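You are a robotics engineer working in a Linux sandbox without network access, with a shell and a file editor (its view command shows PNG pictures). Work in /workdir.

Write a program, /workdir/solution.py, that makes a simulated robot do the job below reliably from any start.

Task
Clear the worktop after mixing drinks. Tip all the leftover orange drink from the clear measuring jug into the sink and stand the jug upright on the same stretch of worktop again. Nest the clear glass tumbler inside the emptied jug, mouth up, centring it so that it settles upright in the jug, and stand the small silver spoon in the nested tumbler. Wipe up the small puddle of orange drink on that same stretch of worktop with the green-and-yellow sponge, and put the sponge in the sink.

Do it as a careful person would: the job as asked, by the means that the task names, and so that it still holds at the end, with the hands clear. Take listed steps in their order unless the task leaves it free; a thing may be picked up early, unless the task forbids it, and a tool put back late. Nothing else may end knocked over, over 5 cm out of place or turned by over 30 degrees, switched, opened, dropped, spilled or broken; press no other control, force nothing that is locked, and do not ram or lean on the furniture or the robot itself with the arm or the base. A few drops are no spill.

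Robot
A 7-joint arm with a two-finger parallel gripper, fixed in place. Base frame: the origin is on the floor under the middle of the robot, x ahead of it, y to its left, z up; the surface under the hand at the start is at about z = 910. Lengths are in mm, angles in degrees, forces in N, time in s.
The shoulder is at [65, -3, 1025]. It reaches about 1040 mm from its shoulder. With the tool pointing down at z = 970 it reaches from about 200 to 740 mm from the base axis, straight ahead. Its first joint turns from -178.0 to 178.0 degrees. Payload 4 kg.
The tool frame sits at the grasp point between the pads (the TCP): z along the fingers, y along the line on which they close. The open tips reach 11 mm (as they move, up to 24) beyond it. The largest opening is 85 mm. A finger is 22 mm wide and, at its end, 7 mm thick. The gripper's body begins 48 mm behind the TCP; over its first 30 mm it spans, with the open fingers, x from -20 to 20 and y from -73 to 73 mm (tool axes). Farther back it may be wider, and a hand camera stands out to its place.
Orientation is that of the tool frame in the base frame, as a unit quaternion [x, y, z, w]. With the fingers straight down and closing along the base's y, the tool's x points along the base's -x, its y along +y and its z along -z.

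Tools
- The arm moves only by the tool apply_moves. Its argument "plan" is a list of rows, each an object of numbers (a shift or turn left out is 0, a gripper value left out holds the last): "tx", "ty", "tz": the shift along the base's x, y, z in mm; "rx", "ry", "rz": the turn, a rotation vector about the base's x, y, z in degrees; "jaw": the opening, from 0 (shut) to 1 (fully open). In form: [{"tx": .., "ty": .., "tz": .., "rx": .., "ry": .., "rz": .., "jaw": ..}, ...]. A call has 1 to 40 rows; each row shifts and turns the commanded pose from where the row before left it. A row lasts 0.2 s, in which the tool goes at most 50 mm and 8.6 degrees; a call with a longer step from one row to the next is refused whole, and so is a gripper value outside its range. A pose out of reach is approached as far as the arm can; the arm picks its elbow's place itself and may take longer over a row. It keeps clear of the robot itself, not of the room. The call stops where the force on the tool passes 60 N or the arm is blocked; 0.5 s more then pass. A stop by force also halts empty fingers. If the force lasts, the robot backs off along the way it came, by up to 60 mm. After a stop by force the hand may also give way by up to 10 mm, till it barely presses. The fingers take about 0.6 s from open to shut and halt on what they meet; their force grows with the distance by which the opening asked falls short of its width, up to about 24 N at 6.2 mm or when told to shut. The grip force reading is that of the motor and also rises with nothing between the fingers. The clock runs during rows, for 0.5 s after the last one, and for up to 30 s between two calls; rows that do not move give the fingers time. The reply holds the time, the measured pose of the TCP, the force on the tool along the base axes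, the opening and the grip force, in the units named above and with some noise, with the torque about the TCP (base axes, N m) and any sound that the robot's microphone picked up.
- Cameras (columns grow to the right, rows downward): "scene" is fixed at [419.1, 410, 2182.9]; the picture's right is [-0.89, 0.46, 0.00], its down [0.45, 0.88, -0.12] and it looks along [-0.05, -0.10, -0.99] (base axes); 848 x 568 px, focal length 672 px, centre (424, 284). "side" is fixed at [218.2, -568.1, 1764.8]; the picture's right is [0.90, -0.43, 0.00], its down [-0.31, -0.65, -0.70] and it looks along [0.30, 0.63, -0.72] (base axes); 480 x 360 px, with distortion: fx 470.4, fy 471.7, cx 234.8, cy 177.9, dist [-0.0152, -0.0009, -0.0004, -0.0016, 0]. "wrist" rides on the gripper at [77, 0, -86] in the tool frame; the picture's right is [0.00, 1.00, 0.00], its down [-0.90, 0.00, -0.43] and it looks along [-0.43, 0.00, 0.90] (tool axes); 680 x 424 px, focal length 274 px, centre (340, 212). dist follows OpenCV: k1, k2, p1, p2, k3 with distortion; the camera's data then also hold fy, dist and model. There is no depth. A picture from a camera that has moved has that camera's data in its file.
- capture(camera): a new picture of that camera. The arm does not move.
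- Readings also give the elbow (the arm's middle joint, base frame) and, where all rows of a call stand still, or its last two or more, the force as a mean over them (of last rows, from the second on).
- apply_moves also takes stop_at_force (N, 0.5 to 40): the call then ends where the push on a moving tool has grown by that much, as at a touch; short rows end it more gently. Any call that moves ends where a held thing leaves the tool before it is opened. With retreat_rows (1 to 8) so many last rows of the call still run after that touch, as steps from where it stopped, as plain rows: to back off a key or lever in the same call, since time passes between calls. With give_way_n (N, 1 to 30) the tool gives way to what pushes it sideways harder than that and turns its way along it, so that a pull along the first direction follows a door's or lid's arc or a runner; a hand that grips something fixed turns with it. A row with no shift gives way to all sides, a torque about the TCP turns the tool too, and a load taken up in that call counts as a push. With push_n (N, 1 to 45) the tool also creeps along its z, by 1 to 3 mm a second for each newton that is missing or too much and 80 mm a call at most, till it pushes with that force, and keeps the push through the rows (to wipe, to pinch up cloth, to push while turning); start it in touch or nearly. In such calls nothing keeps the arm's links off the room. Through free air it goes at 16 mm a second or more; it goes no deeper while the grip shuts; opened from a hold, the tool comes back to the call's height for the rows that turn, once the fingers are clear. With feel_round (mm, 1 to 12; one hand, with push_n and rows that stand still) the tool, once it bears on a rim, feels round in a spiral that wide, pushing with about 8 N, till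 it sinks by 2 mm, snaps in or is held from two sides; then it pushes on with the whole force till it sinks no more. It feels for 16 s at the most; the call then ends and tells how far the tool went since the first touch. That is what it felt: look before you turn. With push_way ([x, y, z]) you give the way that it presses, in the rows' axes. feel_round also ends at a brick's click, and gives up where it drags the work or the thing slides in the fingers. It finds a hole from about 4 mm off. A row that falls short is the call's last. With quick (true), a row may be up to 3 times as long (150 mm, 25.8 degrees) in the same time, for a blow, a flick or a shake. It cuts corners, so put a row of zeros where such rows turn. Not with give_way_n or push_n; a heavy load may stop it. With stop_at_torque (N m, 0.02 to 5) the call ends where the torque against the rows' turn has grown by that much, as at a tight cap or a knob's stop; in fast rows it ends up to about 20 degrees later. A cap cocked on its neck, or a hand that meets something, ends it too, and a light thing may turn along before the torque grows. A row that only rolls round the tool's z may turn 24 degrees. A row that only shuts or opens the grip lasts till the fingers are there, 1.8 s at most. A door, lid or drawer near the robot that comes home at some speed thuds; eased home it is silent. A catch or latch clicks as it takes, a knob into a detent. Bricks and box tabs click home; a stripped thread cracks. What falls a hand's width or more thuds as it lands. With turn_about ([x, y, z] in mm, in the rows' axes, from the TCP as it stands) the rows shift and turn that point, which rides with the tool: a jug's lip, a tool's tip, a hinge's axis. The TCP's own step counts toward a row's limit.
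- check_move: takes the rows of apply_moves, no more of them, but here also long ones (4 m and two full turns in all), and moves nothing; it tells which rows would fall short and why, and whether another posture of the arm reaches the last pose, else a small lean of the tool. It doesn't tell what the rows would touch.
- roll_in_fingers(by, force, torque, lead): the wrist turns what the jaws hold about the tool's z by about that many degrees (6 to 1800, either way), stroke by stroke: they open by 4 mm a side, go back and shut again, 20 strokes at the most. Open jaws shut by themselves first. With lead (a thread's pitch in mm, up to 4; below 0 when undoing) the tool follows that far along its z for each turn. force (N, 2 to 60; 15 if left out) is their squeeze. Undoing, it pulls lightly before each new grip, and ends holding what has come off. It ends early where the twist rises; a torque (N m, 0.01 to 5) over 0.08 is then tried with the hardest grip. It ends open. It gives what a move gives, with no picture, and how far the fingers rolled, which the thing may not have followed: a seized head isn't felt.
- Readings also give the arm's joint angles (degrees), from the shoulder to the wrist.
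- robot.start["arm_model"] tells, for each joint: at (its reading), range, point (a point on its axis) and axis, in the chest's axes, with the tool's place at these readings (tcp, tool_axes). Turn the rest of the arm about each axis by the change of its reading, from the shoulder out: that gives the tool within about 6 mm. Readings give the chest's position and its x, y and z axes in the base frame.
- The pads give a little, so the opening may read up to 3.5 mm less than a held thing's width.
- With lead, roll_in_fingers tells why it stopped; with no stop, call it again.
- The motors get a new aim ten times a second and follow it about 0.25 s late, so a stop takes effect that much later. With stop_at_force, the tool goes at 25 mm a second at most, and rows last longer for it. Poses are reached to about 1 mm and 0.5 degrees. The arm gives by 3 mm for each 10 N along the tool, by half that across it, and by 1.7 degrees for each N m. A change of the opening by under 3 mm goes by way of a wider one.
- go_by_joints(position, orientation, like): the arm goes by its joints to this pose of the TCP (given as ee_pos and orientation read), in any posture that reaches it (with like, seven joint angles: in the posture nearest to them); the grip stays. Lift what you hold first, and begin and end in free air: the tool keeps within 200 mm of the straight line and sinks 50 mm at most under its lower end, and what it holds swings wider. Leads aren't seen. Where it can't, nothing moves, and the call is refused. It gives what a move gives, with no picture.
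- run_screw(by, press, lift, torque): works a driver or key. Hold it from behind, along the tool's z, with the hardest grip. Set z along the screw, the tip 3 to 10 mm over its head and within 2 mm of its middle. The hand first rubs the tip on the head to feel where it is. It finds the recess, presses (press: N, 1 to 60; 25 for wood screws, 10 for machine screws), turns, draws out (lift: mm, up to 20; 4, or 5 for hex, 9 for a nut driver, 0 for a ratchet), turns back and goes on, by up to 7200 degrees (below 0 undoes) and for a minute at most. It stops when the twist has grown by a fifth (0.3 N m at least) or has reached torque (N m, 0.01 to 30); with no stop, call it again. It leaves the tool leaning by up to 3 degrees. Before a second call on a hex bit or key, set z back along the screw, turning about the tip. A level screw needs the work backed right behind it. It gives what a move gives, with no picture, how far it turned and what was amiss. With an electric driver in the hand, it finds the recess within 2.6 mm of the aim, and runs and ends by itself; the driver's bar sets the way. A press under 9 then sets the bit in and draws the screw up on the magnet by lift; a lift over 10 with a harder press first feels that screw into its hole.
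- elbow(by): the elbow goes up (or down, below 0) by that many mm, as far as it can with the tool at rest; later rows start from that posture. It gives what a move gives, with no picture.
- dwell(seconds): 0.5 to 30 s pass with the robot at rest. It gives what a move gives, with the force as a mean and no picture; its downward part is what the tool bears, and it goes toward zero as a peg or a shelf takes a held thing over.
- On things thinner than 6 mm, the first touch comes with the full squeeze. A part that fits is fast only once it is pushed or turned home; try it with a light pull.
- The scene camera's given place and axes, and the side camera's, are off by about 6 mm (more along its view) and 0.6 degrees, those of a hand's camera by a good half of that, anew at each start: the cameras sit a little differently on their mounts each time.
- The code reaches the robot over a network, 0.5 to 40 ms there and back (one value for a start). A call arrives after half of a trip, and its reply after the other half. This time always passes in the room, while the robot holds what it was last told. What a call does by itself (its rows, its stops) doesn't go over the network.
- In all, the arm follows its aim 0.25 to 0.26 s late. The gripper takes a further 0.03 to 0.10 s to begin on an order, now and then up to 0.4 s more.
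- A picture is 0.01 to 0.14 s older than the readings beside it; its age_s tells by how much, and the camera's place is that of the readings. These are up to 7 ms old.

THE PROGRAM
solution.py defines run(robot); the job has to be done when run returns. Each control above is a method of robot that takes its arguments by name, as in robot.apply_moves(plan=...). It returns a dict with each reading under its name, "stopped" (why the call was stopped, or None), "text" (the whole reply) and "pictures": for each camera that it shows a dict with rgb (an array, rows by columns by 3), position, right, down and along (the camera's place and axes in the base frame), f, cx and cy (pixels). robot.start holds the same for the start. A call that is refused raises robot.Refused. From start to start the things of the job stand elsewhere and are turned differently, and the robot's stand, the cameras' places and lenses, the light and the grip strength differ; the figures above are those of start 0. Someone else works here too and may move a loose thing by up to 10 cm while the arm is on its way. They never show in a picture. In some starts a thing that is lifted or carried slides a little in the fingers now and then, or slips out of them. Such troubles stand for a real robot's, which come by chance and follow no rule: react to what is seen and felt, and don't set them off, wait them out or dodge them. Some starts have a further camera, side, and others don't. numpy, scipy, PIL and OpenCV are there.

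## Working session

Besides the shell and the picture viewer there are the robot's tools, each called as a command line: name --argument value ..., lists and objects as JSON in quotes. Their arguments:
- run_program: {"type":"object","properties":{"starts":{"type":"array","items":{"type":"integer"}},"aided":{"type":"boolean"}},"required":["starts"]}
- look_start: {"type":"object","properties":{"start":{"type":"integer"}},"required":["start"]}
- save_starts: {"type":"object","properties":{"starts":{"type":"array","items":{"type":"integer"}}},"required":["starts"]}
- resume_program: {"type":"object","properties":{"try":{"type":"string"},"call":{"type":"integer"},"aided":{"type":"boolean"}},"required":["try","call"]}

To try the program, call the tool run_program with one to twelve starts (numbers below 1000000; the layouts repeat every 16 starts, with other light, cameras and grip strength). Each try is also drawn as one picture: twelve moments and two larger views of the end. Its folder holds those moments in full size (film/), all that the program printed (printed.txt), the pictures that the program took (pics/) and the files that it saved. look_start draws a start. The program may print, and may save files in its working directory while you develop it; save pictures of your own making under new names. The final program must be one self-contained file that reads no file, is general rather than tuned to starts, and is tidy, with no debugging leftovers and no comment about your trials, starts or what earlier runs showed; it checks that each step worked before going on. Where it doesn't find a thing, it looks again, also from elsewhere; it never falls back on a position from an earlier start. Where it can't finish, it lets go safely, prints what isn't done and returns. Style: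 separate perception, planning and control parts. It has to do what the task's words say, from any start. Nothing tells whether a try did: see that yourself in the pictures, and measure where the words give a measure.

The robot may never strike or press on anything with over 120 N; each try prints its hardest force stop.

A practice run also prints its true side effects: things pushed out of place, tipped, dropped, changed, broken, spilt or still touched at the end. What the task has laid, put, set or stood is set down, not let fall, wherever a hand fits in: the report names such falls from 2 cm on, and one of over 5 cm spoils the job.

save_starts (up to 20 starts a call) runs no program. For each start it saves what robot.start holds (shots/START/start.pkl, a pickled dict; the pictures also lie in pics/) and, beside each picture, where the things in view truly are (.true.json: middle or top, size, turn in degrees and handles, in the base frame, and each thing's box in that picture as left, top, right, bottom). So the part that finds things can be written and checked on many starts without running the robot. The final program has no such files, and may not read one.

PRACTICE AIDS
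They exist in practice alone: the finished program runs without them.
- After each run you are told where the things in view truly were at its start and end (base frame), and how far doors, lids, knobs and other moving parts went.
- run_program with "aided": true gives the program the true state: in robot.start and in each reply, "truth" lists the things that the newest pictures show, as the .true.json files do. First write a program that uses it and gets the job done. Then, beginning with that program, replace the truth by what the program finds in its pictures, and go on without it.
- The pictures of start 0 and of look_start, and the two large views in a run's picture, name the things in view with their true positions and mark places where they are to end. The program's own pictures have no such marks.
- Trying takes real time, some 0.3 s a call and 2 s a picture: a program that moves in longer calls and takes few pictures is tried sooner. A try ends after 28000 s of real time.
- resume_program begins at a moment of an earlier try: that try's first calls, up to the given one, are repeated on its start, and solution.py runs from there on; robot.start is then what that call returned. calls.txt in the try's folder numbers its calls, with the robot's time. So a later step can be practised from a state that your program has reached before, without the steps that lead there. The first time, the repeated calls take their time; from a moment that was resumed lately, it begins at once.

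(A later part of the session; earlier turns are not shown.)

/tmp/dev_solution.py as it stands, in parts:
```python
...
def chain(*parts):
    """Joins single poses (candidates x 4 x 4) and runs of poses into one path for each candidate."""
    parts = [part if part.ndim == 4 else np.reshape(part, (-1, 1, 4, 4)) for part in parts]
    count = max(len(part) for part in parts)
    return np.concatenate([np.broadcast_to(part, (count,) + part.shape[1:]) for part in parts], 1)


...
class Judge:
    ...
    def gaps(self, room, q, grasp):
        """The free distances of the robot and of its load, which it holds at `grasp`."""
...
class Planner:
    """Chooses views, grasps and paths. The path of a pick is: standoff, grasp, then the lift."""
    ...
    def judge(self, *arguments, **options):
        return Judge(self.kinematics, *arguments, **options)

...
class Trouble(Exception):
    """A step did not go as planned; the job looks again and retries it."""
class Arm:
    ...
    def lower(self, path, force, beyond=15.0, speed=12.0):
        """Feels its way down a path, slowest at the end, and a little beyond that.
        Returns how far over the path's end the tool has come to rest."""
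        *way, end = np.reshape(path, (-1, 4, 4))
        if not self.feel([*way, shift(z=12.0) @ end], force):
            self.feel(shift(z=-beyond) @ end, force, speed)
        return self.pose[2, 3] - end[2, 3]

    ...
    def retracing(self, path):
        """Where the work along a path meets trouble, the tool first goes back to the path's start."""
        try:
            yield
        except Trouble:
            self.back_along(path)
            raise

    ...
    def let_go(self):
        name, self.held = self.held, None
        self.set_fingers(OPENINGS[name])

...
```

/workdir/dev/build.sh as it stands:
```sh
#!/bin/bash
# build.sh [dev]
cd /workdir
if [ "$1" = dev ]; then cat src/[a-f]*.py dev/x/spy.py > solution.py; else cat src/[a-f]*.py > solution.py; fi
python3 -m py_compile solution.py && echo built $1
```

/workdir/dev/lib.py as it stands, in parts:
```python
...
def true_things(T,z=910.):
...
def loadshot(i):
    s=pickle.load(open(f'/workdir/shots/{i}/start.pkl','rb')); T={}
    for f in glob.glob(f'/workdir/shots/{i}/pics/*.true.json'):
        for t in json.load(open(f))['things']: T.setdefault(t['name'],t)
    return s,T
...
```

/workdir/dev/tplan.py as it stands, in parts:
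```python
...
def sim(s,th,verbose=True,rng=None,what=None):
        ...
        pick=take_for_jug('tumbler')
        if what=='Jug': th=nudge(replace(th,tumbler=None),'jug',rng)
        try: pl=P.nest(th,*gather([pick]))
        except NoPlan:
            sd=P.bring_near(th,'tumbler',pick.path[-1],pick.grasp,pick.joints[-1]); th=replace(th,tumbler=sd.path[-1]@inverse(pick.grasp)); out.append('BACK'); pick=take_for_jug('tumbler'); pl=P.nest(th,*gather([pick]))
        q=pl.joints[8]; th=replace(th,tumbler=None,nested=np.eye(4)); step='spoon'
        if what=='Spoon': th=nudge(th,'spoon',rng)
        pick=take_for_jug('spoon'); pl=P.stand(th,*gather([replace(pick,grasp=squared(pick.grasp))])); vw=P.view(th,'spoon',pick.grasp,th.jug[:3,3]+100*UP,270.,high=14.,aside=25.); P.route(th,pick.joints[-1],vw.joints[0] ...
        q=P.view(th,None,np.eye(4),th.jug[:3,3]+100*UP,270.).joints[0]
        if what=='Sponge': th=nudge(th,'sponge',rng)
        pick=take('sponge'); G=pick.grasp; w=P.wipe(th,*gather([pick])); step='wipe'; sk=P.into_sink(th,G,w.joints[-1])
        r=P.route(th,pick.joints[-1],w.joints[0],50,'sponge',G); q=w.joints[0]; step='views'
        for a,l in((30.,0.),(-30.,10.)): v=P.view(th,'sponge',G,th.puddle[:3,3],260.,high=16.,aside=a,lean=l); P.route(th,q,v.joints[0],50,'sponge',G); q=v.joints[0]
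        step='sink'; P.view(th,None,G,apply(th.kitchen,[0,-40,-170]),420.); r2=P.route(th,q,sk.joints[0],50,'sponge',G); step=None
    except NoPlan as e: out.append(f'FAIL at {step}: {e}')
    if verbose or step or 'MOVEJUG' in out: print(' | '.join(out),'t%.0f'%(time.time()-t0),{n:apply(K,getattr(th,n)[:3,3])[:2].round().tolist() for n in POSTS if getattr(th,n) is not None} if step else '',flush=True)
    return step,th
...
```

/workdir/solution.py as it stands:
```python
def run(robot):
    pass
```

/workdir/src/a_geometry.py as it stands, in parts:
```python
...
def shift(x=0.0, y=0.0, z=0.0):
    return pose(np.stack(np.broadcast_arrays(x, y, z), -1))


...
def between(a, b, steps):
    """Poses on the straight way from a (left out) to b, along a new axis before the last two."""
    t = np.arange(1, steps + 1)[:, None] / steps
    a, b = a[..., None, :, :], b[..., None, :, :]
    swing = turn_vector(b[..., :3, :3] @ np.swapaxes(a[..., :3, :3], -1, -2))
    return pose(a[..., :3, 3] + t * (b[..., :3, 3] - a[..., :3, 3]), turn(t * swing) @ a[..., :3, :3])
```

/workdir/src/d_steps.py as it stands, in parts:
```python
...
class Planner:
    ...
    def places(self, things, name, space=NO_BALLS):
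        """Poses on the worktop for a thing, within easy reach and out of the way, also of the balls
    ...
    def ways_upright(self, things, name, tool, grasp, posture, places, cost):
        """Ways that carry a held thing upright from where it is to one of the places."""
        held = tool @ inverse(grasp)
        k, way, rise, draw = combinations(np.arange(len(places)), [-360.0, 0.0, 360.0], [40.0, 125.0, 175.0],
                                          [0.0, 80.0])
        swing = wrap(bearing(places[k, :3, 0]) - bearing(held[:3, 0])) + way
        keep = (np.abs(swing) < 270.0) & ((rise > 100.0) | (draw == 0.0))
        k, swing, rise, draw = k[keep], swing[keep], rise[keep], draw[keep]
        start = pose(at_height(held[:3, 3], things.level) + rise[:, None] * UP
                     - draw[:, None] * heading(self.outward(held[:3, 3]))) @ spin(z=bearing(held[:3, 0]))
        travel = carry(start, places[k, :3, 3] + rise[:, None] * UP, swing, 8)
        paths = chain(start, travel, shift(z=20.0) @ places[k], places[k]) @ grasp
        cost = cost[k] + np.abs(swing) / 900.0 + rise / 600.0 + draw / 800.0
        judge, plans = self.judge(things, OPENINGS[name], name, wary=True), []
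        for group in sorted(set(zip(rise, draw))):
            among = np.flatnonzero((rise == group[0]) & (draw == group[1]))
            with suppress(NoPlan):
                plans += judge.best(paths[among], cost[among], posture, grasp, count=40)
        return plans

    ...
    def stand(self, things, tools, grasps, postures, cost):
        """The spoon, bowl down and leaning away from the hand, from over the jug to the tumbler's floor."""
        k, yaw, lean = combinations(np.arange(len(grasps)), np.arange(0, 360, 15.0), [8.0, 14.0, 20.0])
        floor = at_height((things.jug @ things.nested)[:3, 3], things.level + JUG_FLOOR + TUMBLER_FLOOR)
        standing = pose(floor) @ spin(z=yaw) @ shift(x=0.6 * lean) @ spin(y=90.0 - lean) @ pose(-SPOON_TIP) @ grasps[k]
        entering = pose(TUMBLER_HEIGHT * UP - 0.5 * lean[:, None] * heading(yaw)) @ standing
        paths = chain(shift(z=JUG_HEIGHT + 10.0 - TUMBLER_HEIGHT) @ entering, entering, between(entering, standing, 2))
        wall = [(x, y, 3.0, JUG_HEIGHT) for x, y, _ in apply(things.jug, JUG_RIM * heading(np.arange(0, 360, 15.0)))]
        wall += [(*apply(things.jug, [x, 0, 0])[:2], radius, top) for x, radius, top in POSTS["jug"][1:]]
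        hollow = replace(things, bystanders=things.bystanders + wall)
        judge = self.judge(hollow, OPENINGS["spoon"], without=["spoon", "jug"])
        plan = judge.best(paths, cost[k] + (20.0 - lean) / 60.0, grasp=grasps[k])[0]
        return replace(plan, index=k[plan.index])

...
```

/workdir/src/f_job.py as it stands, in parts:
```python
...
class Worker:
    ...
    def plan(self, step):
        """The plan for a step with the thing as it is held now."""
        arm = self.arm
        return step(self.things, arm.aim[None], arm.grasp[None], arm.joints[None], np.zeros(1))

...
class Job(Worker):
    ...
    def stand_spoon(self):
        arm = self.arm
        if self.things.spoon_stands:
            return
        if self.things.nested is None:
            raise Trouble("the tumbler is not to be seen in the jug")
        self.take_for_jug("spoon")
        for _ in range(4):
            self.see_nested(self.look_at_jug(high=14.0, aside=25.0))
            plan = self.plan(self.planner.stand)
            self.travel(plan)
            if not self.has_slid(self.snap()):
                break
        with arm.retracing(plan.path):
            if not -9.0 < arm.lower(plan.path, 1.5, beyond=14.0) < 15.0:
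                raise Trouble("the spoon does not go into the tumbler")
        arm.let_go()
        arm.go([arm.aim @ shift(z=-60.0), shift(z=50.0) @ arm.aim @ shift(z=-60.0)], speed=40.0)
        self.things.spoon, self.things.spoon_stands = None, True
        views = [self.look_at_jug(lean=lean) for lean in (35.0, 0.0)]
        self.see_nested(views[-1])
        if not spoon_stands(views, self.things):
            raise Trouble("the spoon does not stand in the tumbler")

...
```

```bash
cd /workdir; python3 - <<'E'
import sys; sys.path.insert(0,'dev'); from sub import sub
sub('d_steps.py','''        paths = chain(start, travel, shift(z=20.0) @ places[k], places[k]) @ grasp''','''        paths = chain(between(held, start, 2), travel, shift(z=20.0) @ places[k], places[k]) @ grasp''')
sub('d_steps.py','''        """The spoon, bowl down and leaning away from the hand, from over the jug to the tumbler's floor."""''','''        """Four poses lead the spoon, bowl down and leaning away from the hand, from over the jug to the
        tumbler's floor; the rest take the hand away."""''')
sub('d_steps.py','''        paths = chain(shift(z=JUG_HEIGHT + 10.0 - TUMBLER_HEIGHT) @ entering, entering, between(entering, standing, 2))''','''        away = standing @ shift(z=-60.0)
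        paths = chain(shift(z=JUG_HEIGHT + 10.0 - TUMBLER_HEIGHT) @ entering, entering, between(entering, standing, 2),
                      away, shift(z=50.0) @ away)''')
sub('f_job.py','''        with arm.retracing(plan.path):
            if not -9.0 < arm.lower(plan.path, 1.5, beyond=14.0) < 15.0:
                raise Trouble("the spoon does not go into the tumbler")
        arm.let_go()
        arm.go([arm.aim @ shift(z=-60.0), shift(z=50.0) @ arm.aim @ shift(z=-60.0)], speed=40.0)
''','''        with arm.retracing(plan.path[:4]):
            height = arm.lower(plan.path[:4], 1.5, beyond=14.0)
            if not -9.0 < height < 15.0:
                raise Trouble("the spoon does not go into the tumbler")
        arm.let_go()
        arm.go(shift(z=height) @ plan.path[4:], speed=40.0)
''')
E
grep -n "def between" -A10 src/a_geometry.py; dev/build.sh; cd dev; sed -i 's/q=P.view(th,None,np.eye(4),th.jug/q=P.view(th,None,np.eye(4),th.jug/' tplan.py; (python3 tplan.py > /tmp/tp.txt & python3 tplan.py 0 16 > /tmp/tp2.txt; wait); cut -c1-170 /tmp/tp.txt; cut -c1-400 /tmp/tp2.txt
```

```text
95:def between(a, b, steps):
96-    """Poses on the straight way from a (left out) to b, along a new axis before the last two."""
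97-    t = np.arange(1, steps + 1)[:, None] / steps
98-    a, b = a[..., None, :, :], b[..., None, :, :]
99-    swing = turn_vector(b[..., :3, :3] @ np.swapaxes(a[..., :3, :3], -1, -2))
100-    return pose(a[..., :3, 3] + t * (b[..., :3, 3] - a[..., :3, 3]), turn(t * swing) @ a[..., :3, :3])
built
0 jug b0.6 t30 | stand b2.4 [ 708. -146.] | tumbler b0.8 t0 | spoon b0.3 t10 | back b0.4 | sponge b0.0 t0 t21 
1 jug b1.0 t30 | stand b2.0 [ 588. -206.] | tumbler b0.7 t0 | spoon b0.3 t10 | back b0.4 | sponge b0.3 t20 t18 
2 jug b1.1 t15 | stand b2.1 [ 628. -186.] | tumbler b0.3 t0 | spoon b0.9 t10 | back b0.4 | sponge b0.2 t20 t25 
3 jug b0.9 t15 | stand b1.4 [ 648. -166.] | tumbler b0.3 t0 | spoon b0.4 t20 | back b0.4 | sponge b0.0 t0 t21 
4 jug b1.0 t30 | stand b3.6 [408.  34.] | tumbler b0.7 t10 | FETCH b0.4 t10 b0.7 | spoon b0.5 t10 | back b0.5 | sponge b0.0 t0 t25 
5 jug b0.9 t30 | stand b3.2 [ 588. -166.] | tumbler b0.6 t10 | FETCH b0.3 t7 b0.5 | spoon b0.3 t10 | back b0.5 | sponge b0.0 t0 t26 
6 jug b0.7 t40 | stand b4.1 [ 708. -206.] | FETCH b0.3 t20 b0.7 | tumbler b0.5 t0 | spoon b0.9 t10 | back b0.5 | sponge b0.7 t40 t30 
7 jug b0.5 t30 | stand b7.4 [548. -86.] | tumbler b0.8 t0 | FETCH b0.9 t7 b0.5 | spoon b0.3 t10 | back b0.4 | sponge b0.9 t30 t20 
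8 jug b0.9 t40 | stand b2.3 [ 588. -206.] | FETCH b0.6 t37 b0.2 | tumbler b0.0 t0 | spoon b0.4 t20 | back b0.4 | sponge b0.0 t0 t15 
9 jug b0.6 t40 | stand b3.4 [ 788. -206.] | FETCH b0.3 t20 b0.5 | tumbler b0.5 t0 | spoon b0.3 t10 | back b0.4 | sponge b0.0 t0 t25 
10 jug b1.4 t30 | stand b3.2 [ 588. -206.] | tumbler b0.8 t0 | spoon b1.5 t22 | back b0.4 | sponge b0.1 t10 t21 
11 jug b0.5 t30 | stand b1.2 [ 608. -226.] | tumbler b0.0 t0 | spoon b0.3 t10 | back b0.4 | sponge b0.1 t10 t22 
12 jug b0.7 t15 | stand b1.6 [ 568. -186.] | tumbler b0.1 t0 | spoon b0.3 t10 | back b0.5 | sponge b0.3 t20 t24 
13 jug b1.3 t4 | stand b0.8 [ 608. -146.] | tumbler b0.0 t0 | spoon b0.3 t10 | back b0.4 | sponge b0.2 t20 t19 
14 jug b1.1 t30 | stand b3.2 [ 588. -106.] | FETCH b0.5 t30 b0.9 | tumbler b0.5 t0 | spoon b0.3 t10 | back b0.5 | sponge b0.0 t0 t26 
15 FETCH b0.1 t15 b0.9 | jug b0.3 t15 | stand b3.4 [348.  34.] | FETCH b0.3 t20 b0.9 | tumbler b0.5 t0 | spoon b0.4 t10 | back b0.5 | sponge b0.1 t0 t47 
[0 Sponge] [1 Jug] jug b1.0 t30 | stand b2.0 [ 588. -206.] | tumbler b0.7 t0 | FAIL at tumbler: no place for the tumbler t13 {'jug': [576.0, -109.0], 'spoon': [733.0, -102.0], 'sponge': [456.0, 149.0]}
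[2 Sponge] [3 Sponge] [4 Sponge] [5 Spoon] [6 Jug] jug b0.7 t40 | stand b4.1 [ 708. -206.] | FETCH b0.3 t20 b0.7 | tumbler b0.5 t0 | BACK | MOVEJUG | tumbler b0.5 t0 | spoon b0.9 t10 | back b0.5 | sponge b0.7 t40 t40 
[7 Sponge] [8 Sponge] [9 Jug] jug b0.6 t40 | stand b3.4 [ 788. -206.] | FETCH b0.3 t20 b0.5 | tumbler b0.5 t0 | BACK | MOVEJUG | tumbler b0.5 t0 | spoon b0.3 t10 | back b0.4 | sponge b0.0 t0 t36 
[10 Sponge] [11 jug] [12 Spoon] [13 Sponge] [14 Tumbler] [15 Sponge] 
```

```bash
cd /workdir/dev; cat > t1.py <<'E'
from tplan import *
s,T=loadshot(1); rng=np.random.default_rng(1); what=rng.choice(['jug','Tumbler','Jug','Jug','Spoon','Sponge','Sponge'])
orig=Planner.bring_near
def bn(self,things,name,tool,grasp,posture):
    j=self.judge(things,85.,name); print('gaps at the start',j.gaps(j.room,posture[None,None],grasp[None])); return orig(self,things,name,tool,grasp,posture)
Planner.bring_near=bn
sim(s,true_things(T),False,rng,what)
E
python3 t1.py | cut -c1-200; cd ..; sed -i "s/^EXTRA=.*/EXTRA=('stray',)/" dev/x/spy.py; dev/build.sh dev
```

```text
gaps at the start (array([[-10.6]]), array([[-28.3]]))
jug b1.0 t30 | stand b2.0 [ 588. -206.] | tumbler b0.7 t0 | FAIL at tumbler: no place for the tumbler t10 {'jug': [576.0, -109.0], 'spoon': [733.0, -102.0], 'sponge': [456.0, 149.0]}
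built dev
```

run_program --starts '[112,115,123,124]' --aided true

```text
start 112: the program ran to its end; ended at 375 s after 153 calls; force stops 0; side effects: none; picture: runs/028_start112/film.png
truly, at the start (base frame, mm): sponge middle [521.0, 322.0, 926.0]; sink bowl inside top [242.0, 596.0, 740.0], turned -45.0 degrees; measuring jug middle [771.0, 85.0, 982.0], turned -110.0 degrees; sink bowl middle [243.0, 597.0, 752.0], turned -45.0 degrees; right sink unit worktop top [697.0, 135.0, 910.0], turned -45.0 degrees; tumbler middle [582.0, 115.0, 956.0], turned 133.0 degrees; spoon middle [520.0, -39.0, 919.0], turned -50.0 degrees
truly, at the end (base frame, mm): sponge middle [294.0, 493.0, 756.0]; sink bowl inside top [242.0, 596.0, 740.0], turned -45.0 degrees; measuring jug middle [632.0, -37.0, 982.0], turned -60.0 degrees; sink bowl middle [243.0, 597.0, 752.0], turned -45.0 degrees; right sink unit worktop top [697.0, 135.0, 910.0], turned -45.0 degrees; tumbler middle [626.0, -26.0, 960.0], turned 109.0 degrees; spoon middle [643.0, -36.0, 1007.0], turned 148.0 degrees; tap spout middle [353.0, 707.0, 1182.0], turned to 0.0 degrees (shut 0.0, open 60.0); tap lever middle [451.0, 720.0, 982.0], turned to -0.0 degrees (shut 0.0, open 40.0); plug middle [270.0, 892.0, 926.0], turned -45.0 degrees
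truly, parts that move: sink unit cupboard drawer slides from 0 (shut) to 475 (open) mm: 0 at the start, 0 to 0 on the way, 0 at the end; tap spout turns from 0 (shut) to 60 (open) degrees: 0 at the start, 0 to 0 on the way, 0 at the end; tap lever turns from 0 (shut) to 40 (open) degrees: -0 at the start, -0 to -0 on the way, -0 at the end; right sink unit sink cupboard door turns from 0 (shut) to 94 (open) degrees: 0 at the start, 0 to 0 on the way, 0 at the end
undone [] clock 374.9 real 1061

start 115: the program ran to its end; ended at 377 s after 148 calls; force stops 0; side effects: none; picture: runs/028_start115/film.png
truly, at the start (base frame, mm): sponge middle [653.0, -104.0, 926.0]; sink bowl inside top [543.0, 250.0, 740.0], turned -90.0 degrees; measuring jug middle [555.0, -404.0, 982.0], turned -1.0 degrees; sink bowl middle [545.0, 250.0, 752.0], turned -90.0 degrees; right sink unit worktop top [538.0, -398.0, 910.0], turned -90.0 degrees; tumbler middle [429.0, -264.0, 956.0], turned -161.0 degrees; spoon middle [431.0, -682.0, 919.0], turned -51.0 degrees; tap spout middle [700.0, 250.0, 1182.0], turned to 0.0 degrees (shut 0.0, open 60.0)
truly, at the end (base frame, mm): sponge middle [503.0, 141.0, 756.0]; sink bowl inside top [543.0, 250.0, 740.0], turned -90.0 degrees; measuring jug middle [436.0, -472.0, 982.0], turned 6.0 degrees; sink bowl middle [545.0, 250.0, 752.0], turned -90.0 degrees; right sink unit worktop top [538.0, -398.0, 910.0], turned -90.0 degrees; tumbler middle [422.0, -472.0, 960.0], turned -161.0 degrees; spoon middle [417.0, -492.0, 1006.0], turned 75.0 degrees; tap spout middle [700.0, 250.0, 1182.0], turned to 0.0 degrees (shut 0.0, open 60.0); tap lever middle [778.0, 190.0, 982.0], turned to -0.0 degrees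 (shut 0.0, open 40.0); plug middle [772.0, 440.0, 926.0], turned -90.0 degrees
truly, parts that move: tap spout turns from 0 (shut) to 60 (open) degrees: 0 at the start, 0 to 0 on the way, 0 at the end; sink unit cupboard drawer slides from 0 (shut) to 475 (open) mm: 0 at the start, 0 to 0 on the way, 0 at the end; tap lever turns from 0 (shut) to 40 (open) degrees: -0 at the start, -0 to -0 on the way, -0 at the end
undone [] clock 376.7 real 1078

start 123: the program ran to its end; ended at 490 s after 203 calls; force stops 0; side effects: none; picture: runs/028_start123/film.png
truly, at the start (base frame, mm): sponge middle [696.0, -236.0, 926.0]; sink bowl inside top [543.0, 200.0, 740.0], turned -90.0 degrees; measuring jug middle [594.0, -472.0, 982.0], turned 92.0 degrees; sink bowl middle [545.0, 200.0, 752.0], turned -90.0 degrees; right sink unit worktop top [538.0, -448.0, 910.0], turned -90.0 degrees; tumbler middle [521.0, -234.0, 956.0], turned -126.0 degrees; spoon middle [365.0, -533.0, 919.0], turned -172.0 degrees; tap spout middle [700.0, 200.0, 1182.0], turned to 0.0 degrees (shut 0.0, open 60.0)
truly, at the end (base frame, mm): sponge middle [509.0, 90.0, 756.0]; sink bowl inside top [543.0, 200.0, 740.0], turned -90.0 degrees; measuring jug middle [411.0, -406.0, 982.0], turned 8.0 degrees; sink bowl middle [545.0, 200.0, 752.0], turned -90.0 degrees; right sink unit worktop top [538.0, -448.0, 910.0], turned -90.0 degrees; tumbler middle [399.0, -406.0, 960.0], turned -129.0 degrees; spoon middle [394.0, -427.0, 1006.0], turned 77.0 degrees; tap spout middle [700.0, 200.0, 1182.0], turned to 0.0 degrees (shut 0.0, open 60.0); tap lever middle [778.0, 140.0, 982.0], turned to -0.0 degrees (shut 0.0, open 40.0); plug middle [772.0,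 390.0, 926.0], turned -90.0 degrees
truly, parts that move: tap spout turns from 0 (shut) to 60 (open) degrees: 0 at the start, 0 to 0 on the way, 0 at the end; sink unit cupboard drawer slides from 0 (shut) to 475 (open) mm: 0 at the start, 0 to 0 on the way, 0 at the end; tap lever turns from 0 (shut) to 40 (open) degrees: -0 at the start, -0 to -0 on the way, -0 at the end; right sink unit sink cupboard door turns from 0 (shut) to 94 (open) degrees: 0 at the start, 0 to 0 on the way, 0 at the end
Trouble: the jug has moved
undone [] clock 489.9 real 1334

start 124: the program ran to its end; ended at 373 s after 151 calls; force stops 0; side effects: none; picture: runs/028_start124/film.png
truly, at the start (base frame, mm): sponge middle [596.0, -50.0, 927.0]; sink bowl inside top [593.0, 250.0, 740.0], turned -90.0 degrees; measuring jug middle [666.0, -358.0, 982.0], turned -177.0 degrees; sink bowl middle [595.0, 250.0, 752.0], turned -90.0 degrees; right sink unit worktop top [588.0, -398.0, 910.0], turned -90.0 degrees; tumbler middle [606.0, -153.0, 956.0], turned -58.0 degrees; spoon middle [501.0, -393.0, 919.0], turned 67.0 degrees
truly, at the end (base frame, mm): sponge middle [554.0, 141.0, 756.0]; sink bowl inside top [593.0, 250.0, 740.0], turned -90.0 degrees; measuring jug middle [393.0, -350.0, 982.0], turned -135.0 degrees; sink bowl middle [595.0, 250.0, 752.0], turned -90.0 degrees; right sink unit worktop top [588.0, -398.0, 910.0], turned -90.0 degrees; tumbler middle [404.0, -342.0, 960.0], turned -102.0 degrees; spoon middle [396.0, -360.0, 1007.0], turned 72.0 degrees; tap spout middle [750.0, 250.0, 1182.0], turned to 0.0 degrees (shut 0.0, open 60.0); tap lever middle [828.0, 190.0, 982.0], turned to -0.0 degrees (shut 0.0, open 40.0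); plug middle [822.0, 440.0, 926.0], turned -90.0 degrees
truly, parts that move: sink unit cupboard drawer slides from 0 (shut) to 475 (open) mm: 0 at the start, 0 to 0 on the way, 0 at the end; tap spout turns from 0 (shut) to 60 (open) degrees: 0 at the start, 0 to 0 on the way, 0 at the end; tap lever turns from 0 (shut) to 40 (open) degrees: -0 at the start, -0 to -0 on the way, -0 at the end
undone [] clock 373.4 real 1140
```

```bash
cd /workdir; python3 dev/digest.py 112 115 123 124 | grep -v "jugn7"; for r in 112 115 123 124; do echo == $r; grep "travel/feel\|travel/snap" runs/028_start$r/dev.txt | cut -c1-160; done; grep -A14 "belief off" runs/028_start112/dev.txt | cut -c1-170
```

```text
== 112
   49 !!! jug to spoon 128.76716318354676
   75 !!! belief off by [ 89.3 -11.    0. ]
   153 !!! undone [] clock 374.9 real 1061
== 115
   53 !!! jug to spoon 177.40142975009593
   74 !!! belief off by [ 8.7 89.6  0. ]
   148 !!! undone [] clock 376.7 real 1078
   jugn6 40 | tumblern6 19 | spoonn6 33 | spongen6 21 | jugn1 14 12!(-1,3,11°) 15!(-2,2,8°) 12 17 11 16 15 | Hjug 11/12 10/18 8/15 8/18 8/24 7/3 | drink_left 0.008 | tumblern1 14 16 16 17 17 16 20 | Htumbler 22/7 24/9 | spoonn1 17 17 | Hspoon 9/2 7/2 | spoon_scores 10.7,7.9 | spongen1 13 13!(4,0,13°) 17 | puddle_left 0.091
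== 123
   49 !!! jug to spoon 119.78079616849517
   73 !!! belief off by [-6.9 89.7  0. ]
   81 !!! Trouble: the jug has moved
   203 !!! undone [] clock 489.9 real 1334
== 124
   45 !!! jug to spoon 121.76671435003684
   67 !!! belief off by [-60.1  67.    0. ]
   151 !!! undone [] clock 373.4 real 1140
== 112
57 nest_tumbler/nest_tumbler/take_for_jug/take/pick_up/travel/snap wrist
58 nest_tumbler/nest_tumbler/take_for_jug/take/pick_up/travel/feel 171.1 [583.0, 116.0, 1061.3] F [-0.1, 0.3, -0.2] w 85.3 0.0 q [12, 32, 0, 60, 0, 88, -142] 
108 stand_spoon/stand_spoon/look_at_jug/look/travel/snap wrist
109 stand_spoon/stand_spoon/look_at_jug/look/travel/feel 281.2 [499.3, 2.1, 1121.3] F [0.2, -0.9, -0.2] w 29.4 0.0 q [14, -10, -2, 125, 56, 29, -94] 
== 115
106 stand_spoon/stand_spoon/look_at_jug/look/travel/snap wrist
107 stand_spoon/stand_spoon/look_at_jug/look/travel/feel 293.1 [324.2, -397.4, 1136.1] F [-0.4, 0.0, -0.8] w 29.5 0.0 q [-67, -4, 8, 114, -51, 39, 104] 
108 stand_spoon/stand_spoon/look_at_jug/look/travel/feel 294.1 [324.0, -397.4, 1126.1] F [0.9, 0.2, -0.5] w 29.5 0.0 q [-67, -3, 8, 116, -53, 38, 107] 
== 123
105 stand_spoon/stand_spoon/take_for_jug/take/pick_up/travel/snap wrist
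106 stand_spoon/stand_spoon/take_for_jug/take/pick_up/travel/feel 286.2 [356.1, -539.4, 996.5] F [0.3, -0.2, 0.2] w 30.4 0.0 q [-67, 49, 0, 41, -12, 94, -106] 
119 stand_spoon/stand_spoon/take_for_jug/take/put/travel/snap wrist
120 stand_spoon/stand_spoon/take_for_jug/take/put/travel/feel 312.9 [478.5, -211.2, 1016.6] F [0.7, -0.8, 0.0] w 7.7 38.4 q [-33, 29, 0, 75, -9, 84, -82] 
179 wipe_puddle/wipe_puddle/travel/snap wrist
180 wipe_puddle/wipe_puddle/travel/feel 434.0 [378.8, -191.3, 1032.2] F [0.4, 0.4, 0.1] w 45.6 5.1 q [-21, 4, 6, 106, 6, 62, -35] 
== 124
123 wipe_puddle/wipe_puddle/travel/snap wrist
124 wipe_puddle/wipe_puddle/travel/feel 307.6 [431.9, -144.4, 1041.4] F [0.5, 0.7, 0.3] w 45.1 6.0 q [-22, 13, -1, 92, 0, 75, 51] 
125 wipe_puddle/wipe_puddle/travel/feel 308.6 [432.0, -144.4, 1030.5] F [-0.4, -0.7, -0.6] w 45.1 5.6 q [-22, 14, -1, 94, 0, 73, 51] 
136 wipe_puddle/wipe_puddle/look/travel/snap wrist
137 wipe_puddle/wipe_puddle/look/travel/feel 348.6 [328.8, -157.4, 1082.0] F [0.6, -0.1, 0.2] w 45.1 5.8 q [4, -8, 0, 118, 38, 70, -39] 
138 wipe_puddle/wipe_puddle/look/travel/feel 349.5 [328.9, -157.3, 1072.0] F [-0.4, -0.2, -0.2] w 45.1 5.2 q [4, -8, -1, 120, 38, 68, -40] 
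!!! belief off by [ 89.3 -11.    0. ]
76 stand_spoon/stand_spoon/take_for_jug/take/pick_up/set_fingers 208.9 [622.6, -21.2, 1168.1] F [0.4, 0.2, -0.4] w 30.5 0.0 q [1, 30, 7, 45, -4, 96, -148] 
77 stand_spoon/stand_spoon/take_for_jug/take/pick_up/set_fingers/rest 209.9 [622.6, -21.2, 1168.1] F [0.1, -0.2, 0.8] w 30.5 0.1 q [1, 30, 7, 45, -4, 96, -148] 
78 stand_spoon/stand_spoon/take_for_jug/take/pick_up/travel/swing 213.1 [564.6, -9.3, 1119.8] F [0.3, -0.1, 0.0] w 30.5 0.0 q [3, 21, 2, 68, 3, 84, -104] 
79 stand_spoon/stand_spoon/take_for_jug/take/pick_up/travel/swing 216.1 [488.9, -1.2, 1064.8] F [0.1, 0.4, -0.6] w 30.5 0.1 q [5, 12, -1, 90, 9, 72, -58] 
80 stand_spoon/stand_spoon/take_for_jug/take/pick_up/travel/swing 217.4 [488.9, -1.2, 995.1] F [-0.2, -0.8, 0.6] w 30.5 0.0 q [5, 15, -1, 99, 10, 60, -61] 
81 stand_spoon/stand_spoon/take_for_jug/take/pick_up/aimed/snap wrist
   # find spoon n1 score 19.2 at [519.5 -37.5] err [-0.5  1.5  0. ] yaw -0 t1.5
82 stand_spoon/stand_spoon/take_for_jug/take/pick_up/feel 221.2 [489.8, -2.1, 955.5] F [0.3, -0.3, -0.5] w 30.5 0.1 q [6, 18, 0, 104, 11, 53, -62] 
83 stand_spoon/stand_spoon/take_for_jug/take/pick_up/aimed/snap wrist
   # find spoon n1 score 17.8 at [519.8 -37.9] err [-0.2  1.1  0. ] yaw -0 t1.6
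84 stand_spoon/stand_spoon/take_for_jug/take/pick_up/lower/feel 223.7 [491.6, -4.0, 947.8] F [0.6, 0.3, -0.1] w 30.5 0.1 q [5, 19, 0, 104, 11, 52, -62] 
85 stand_spoon/stand_spoon/take_for_jug/take/pick_up/lower/feel 226.2 [491.1, -3.7, 935.0] F [0.1, 0.1, 0.7] w 30.5 0.1 q [5, 20, 0, 106, 11, 49, -62] stopped in row 10: 
86 stand_spoon/stand_spoon/take_for_jug/take/pick_up/close_on/set_fingers 227.3 [492.1, -3.9, 935.8] F [0.6, 0.2, 2.1] w 11.1 34.4 q [5, 20, 0, 105, 11, 50, -62] 
87 stand_spoon/stand_spoon/take_for_jug/take/pick_up/close_on/set_fingers/rest 228.3 [492.0, -4.0, 935.8] F [0.3, 0.1, 2.4] w 11.1 34.6 q [5, 20, 0, 105, 11, 50, -62] 
```

```bash
cd /workdir; sed -i "s/^EXTRA=.*/EXTRA=()/" dev/x/spy.py; dev/build.sh; awk 'length>120{print FILENAME": "FNR": "length}' solution.py; python3 -m pyflakes solution.py 2>/dev/null; grep -c "" solution.py; grep -n -i "spy\|pickle\|open(\|truth\|DEBUG" solution.py; cp solution.py dev/solution_029.py
```

```text
built
2026
```

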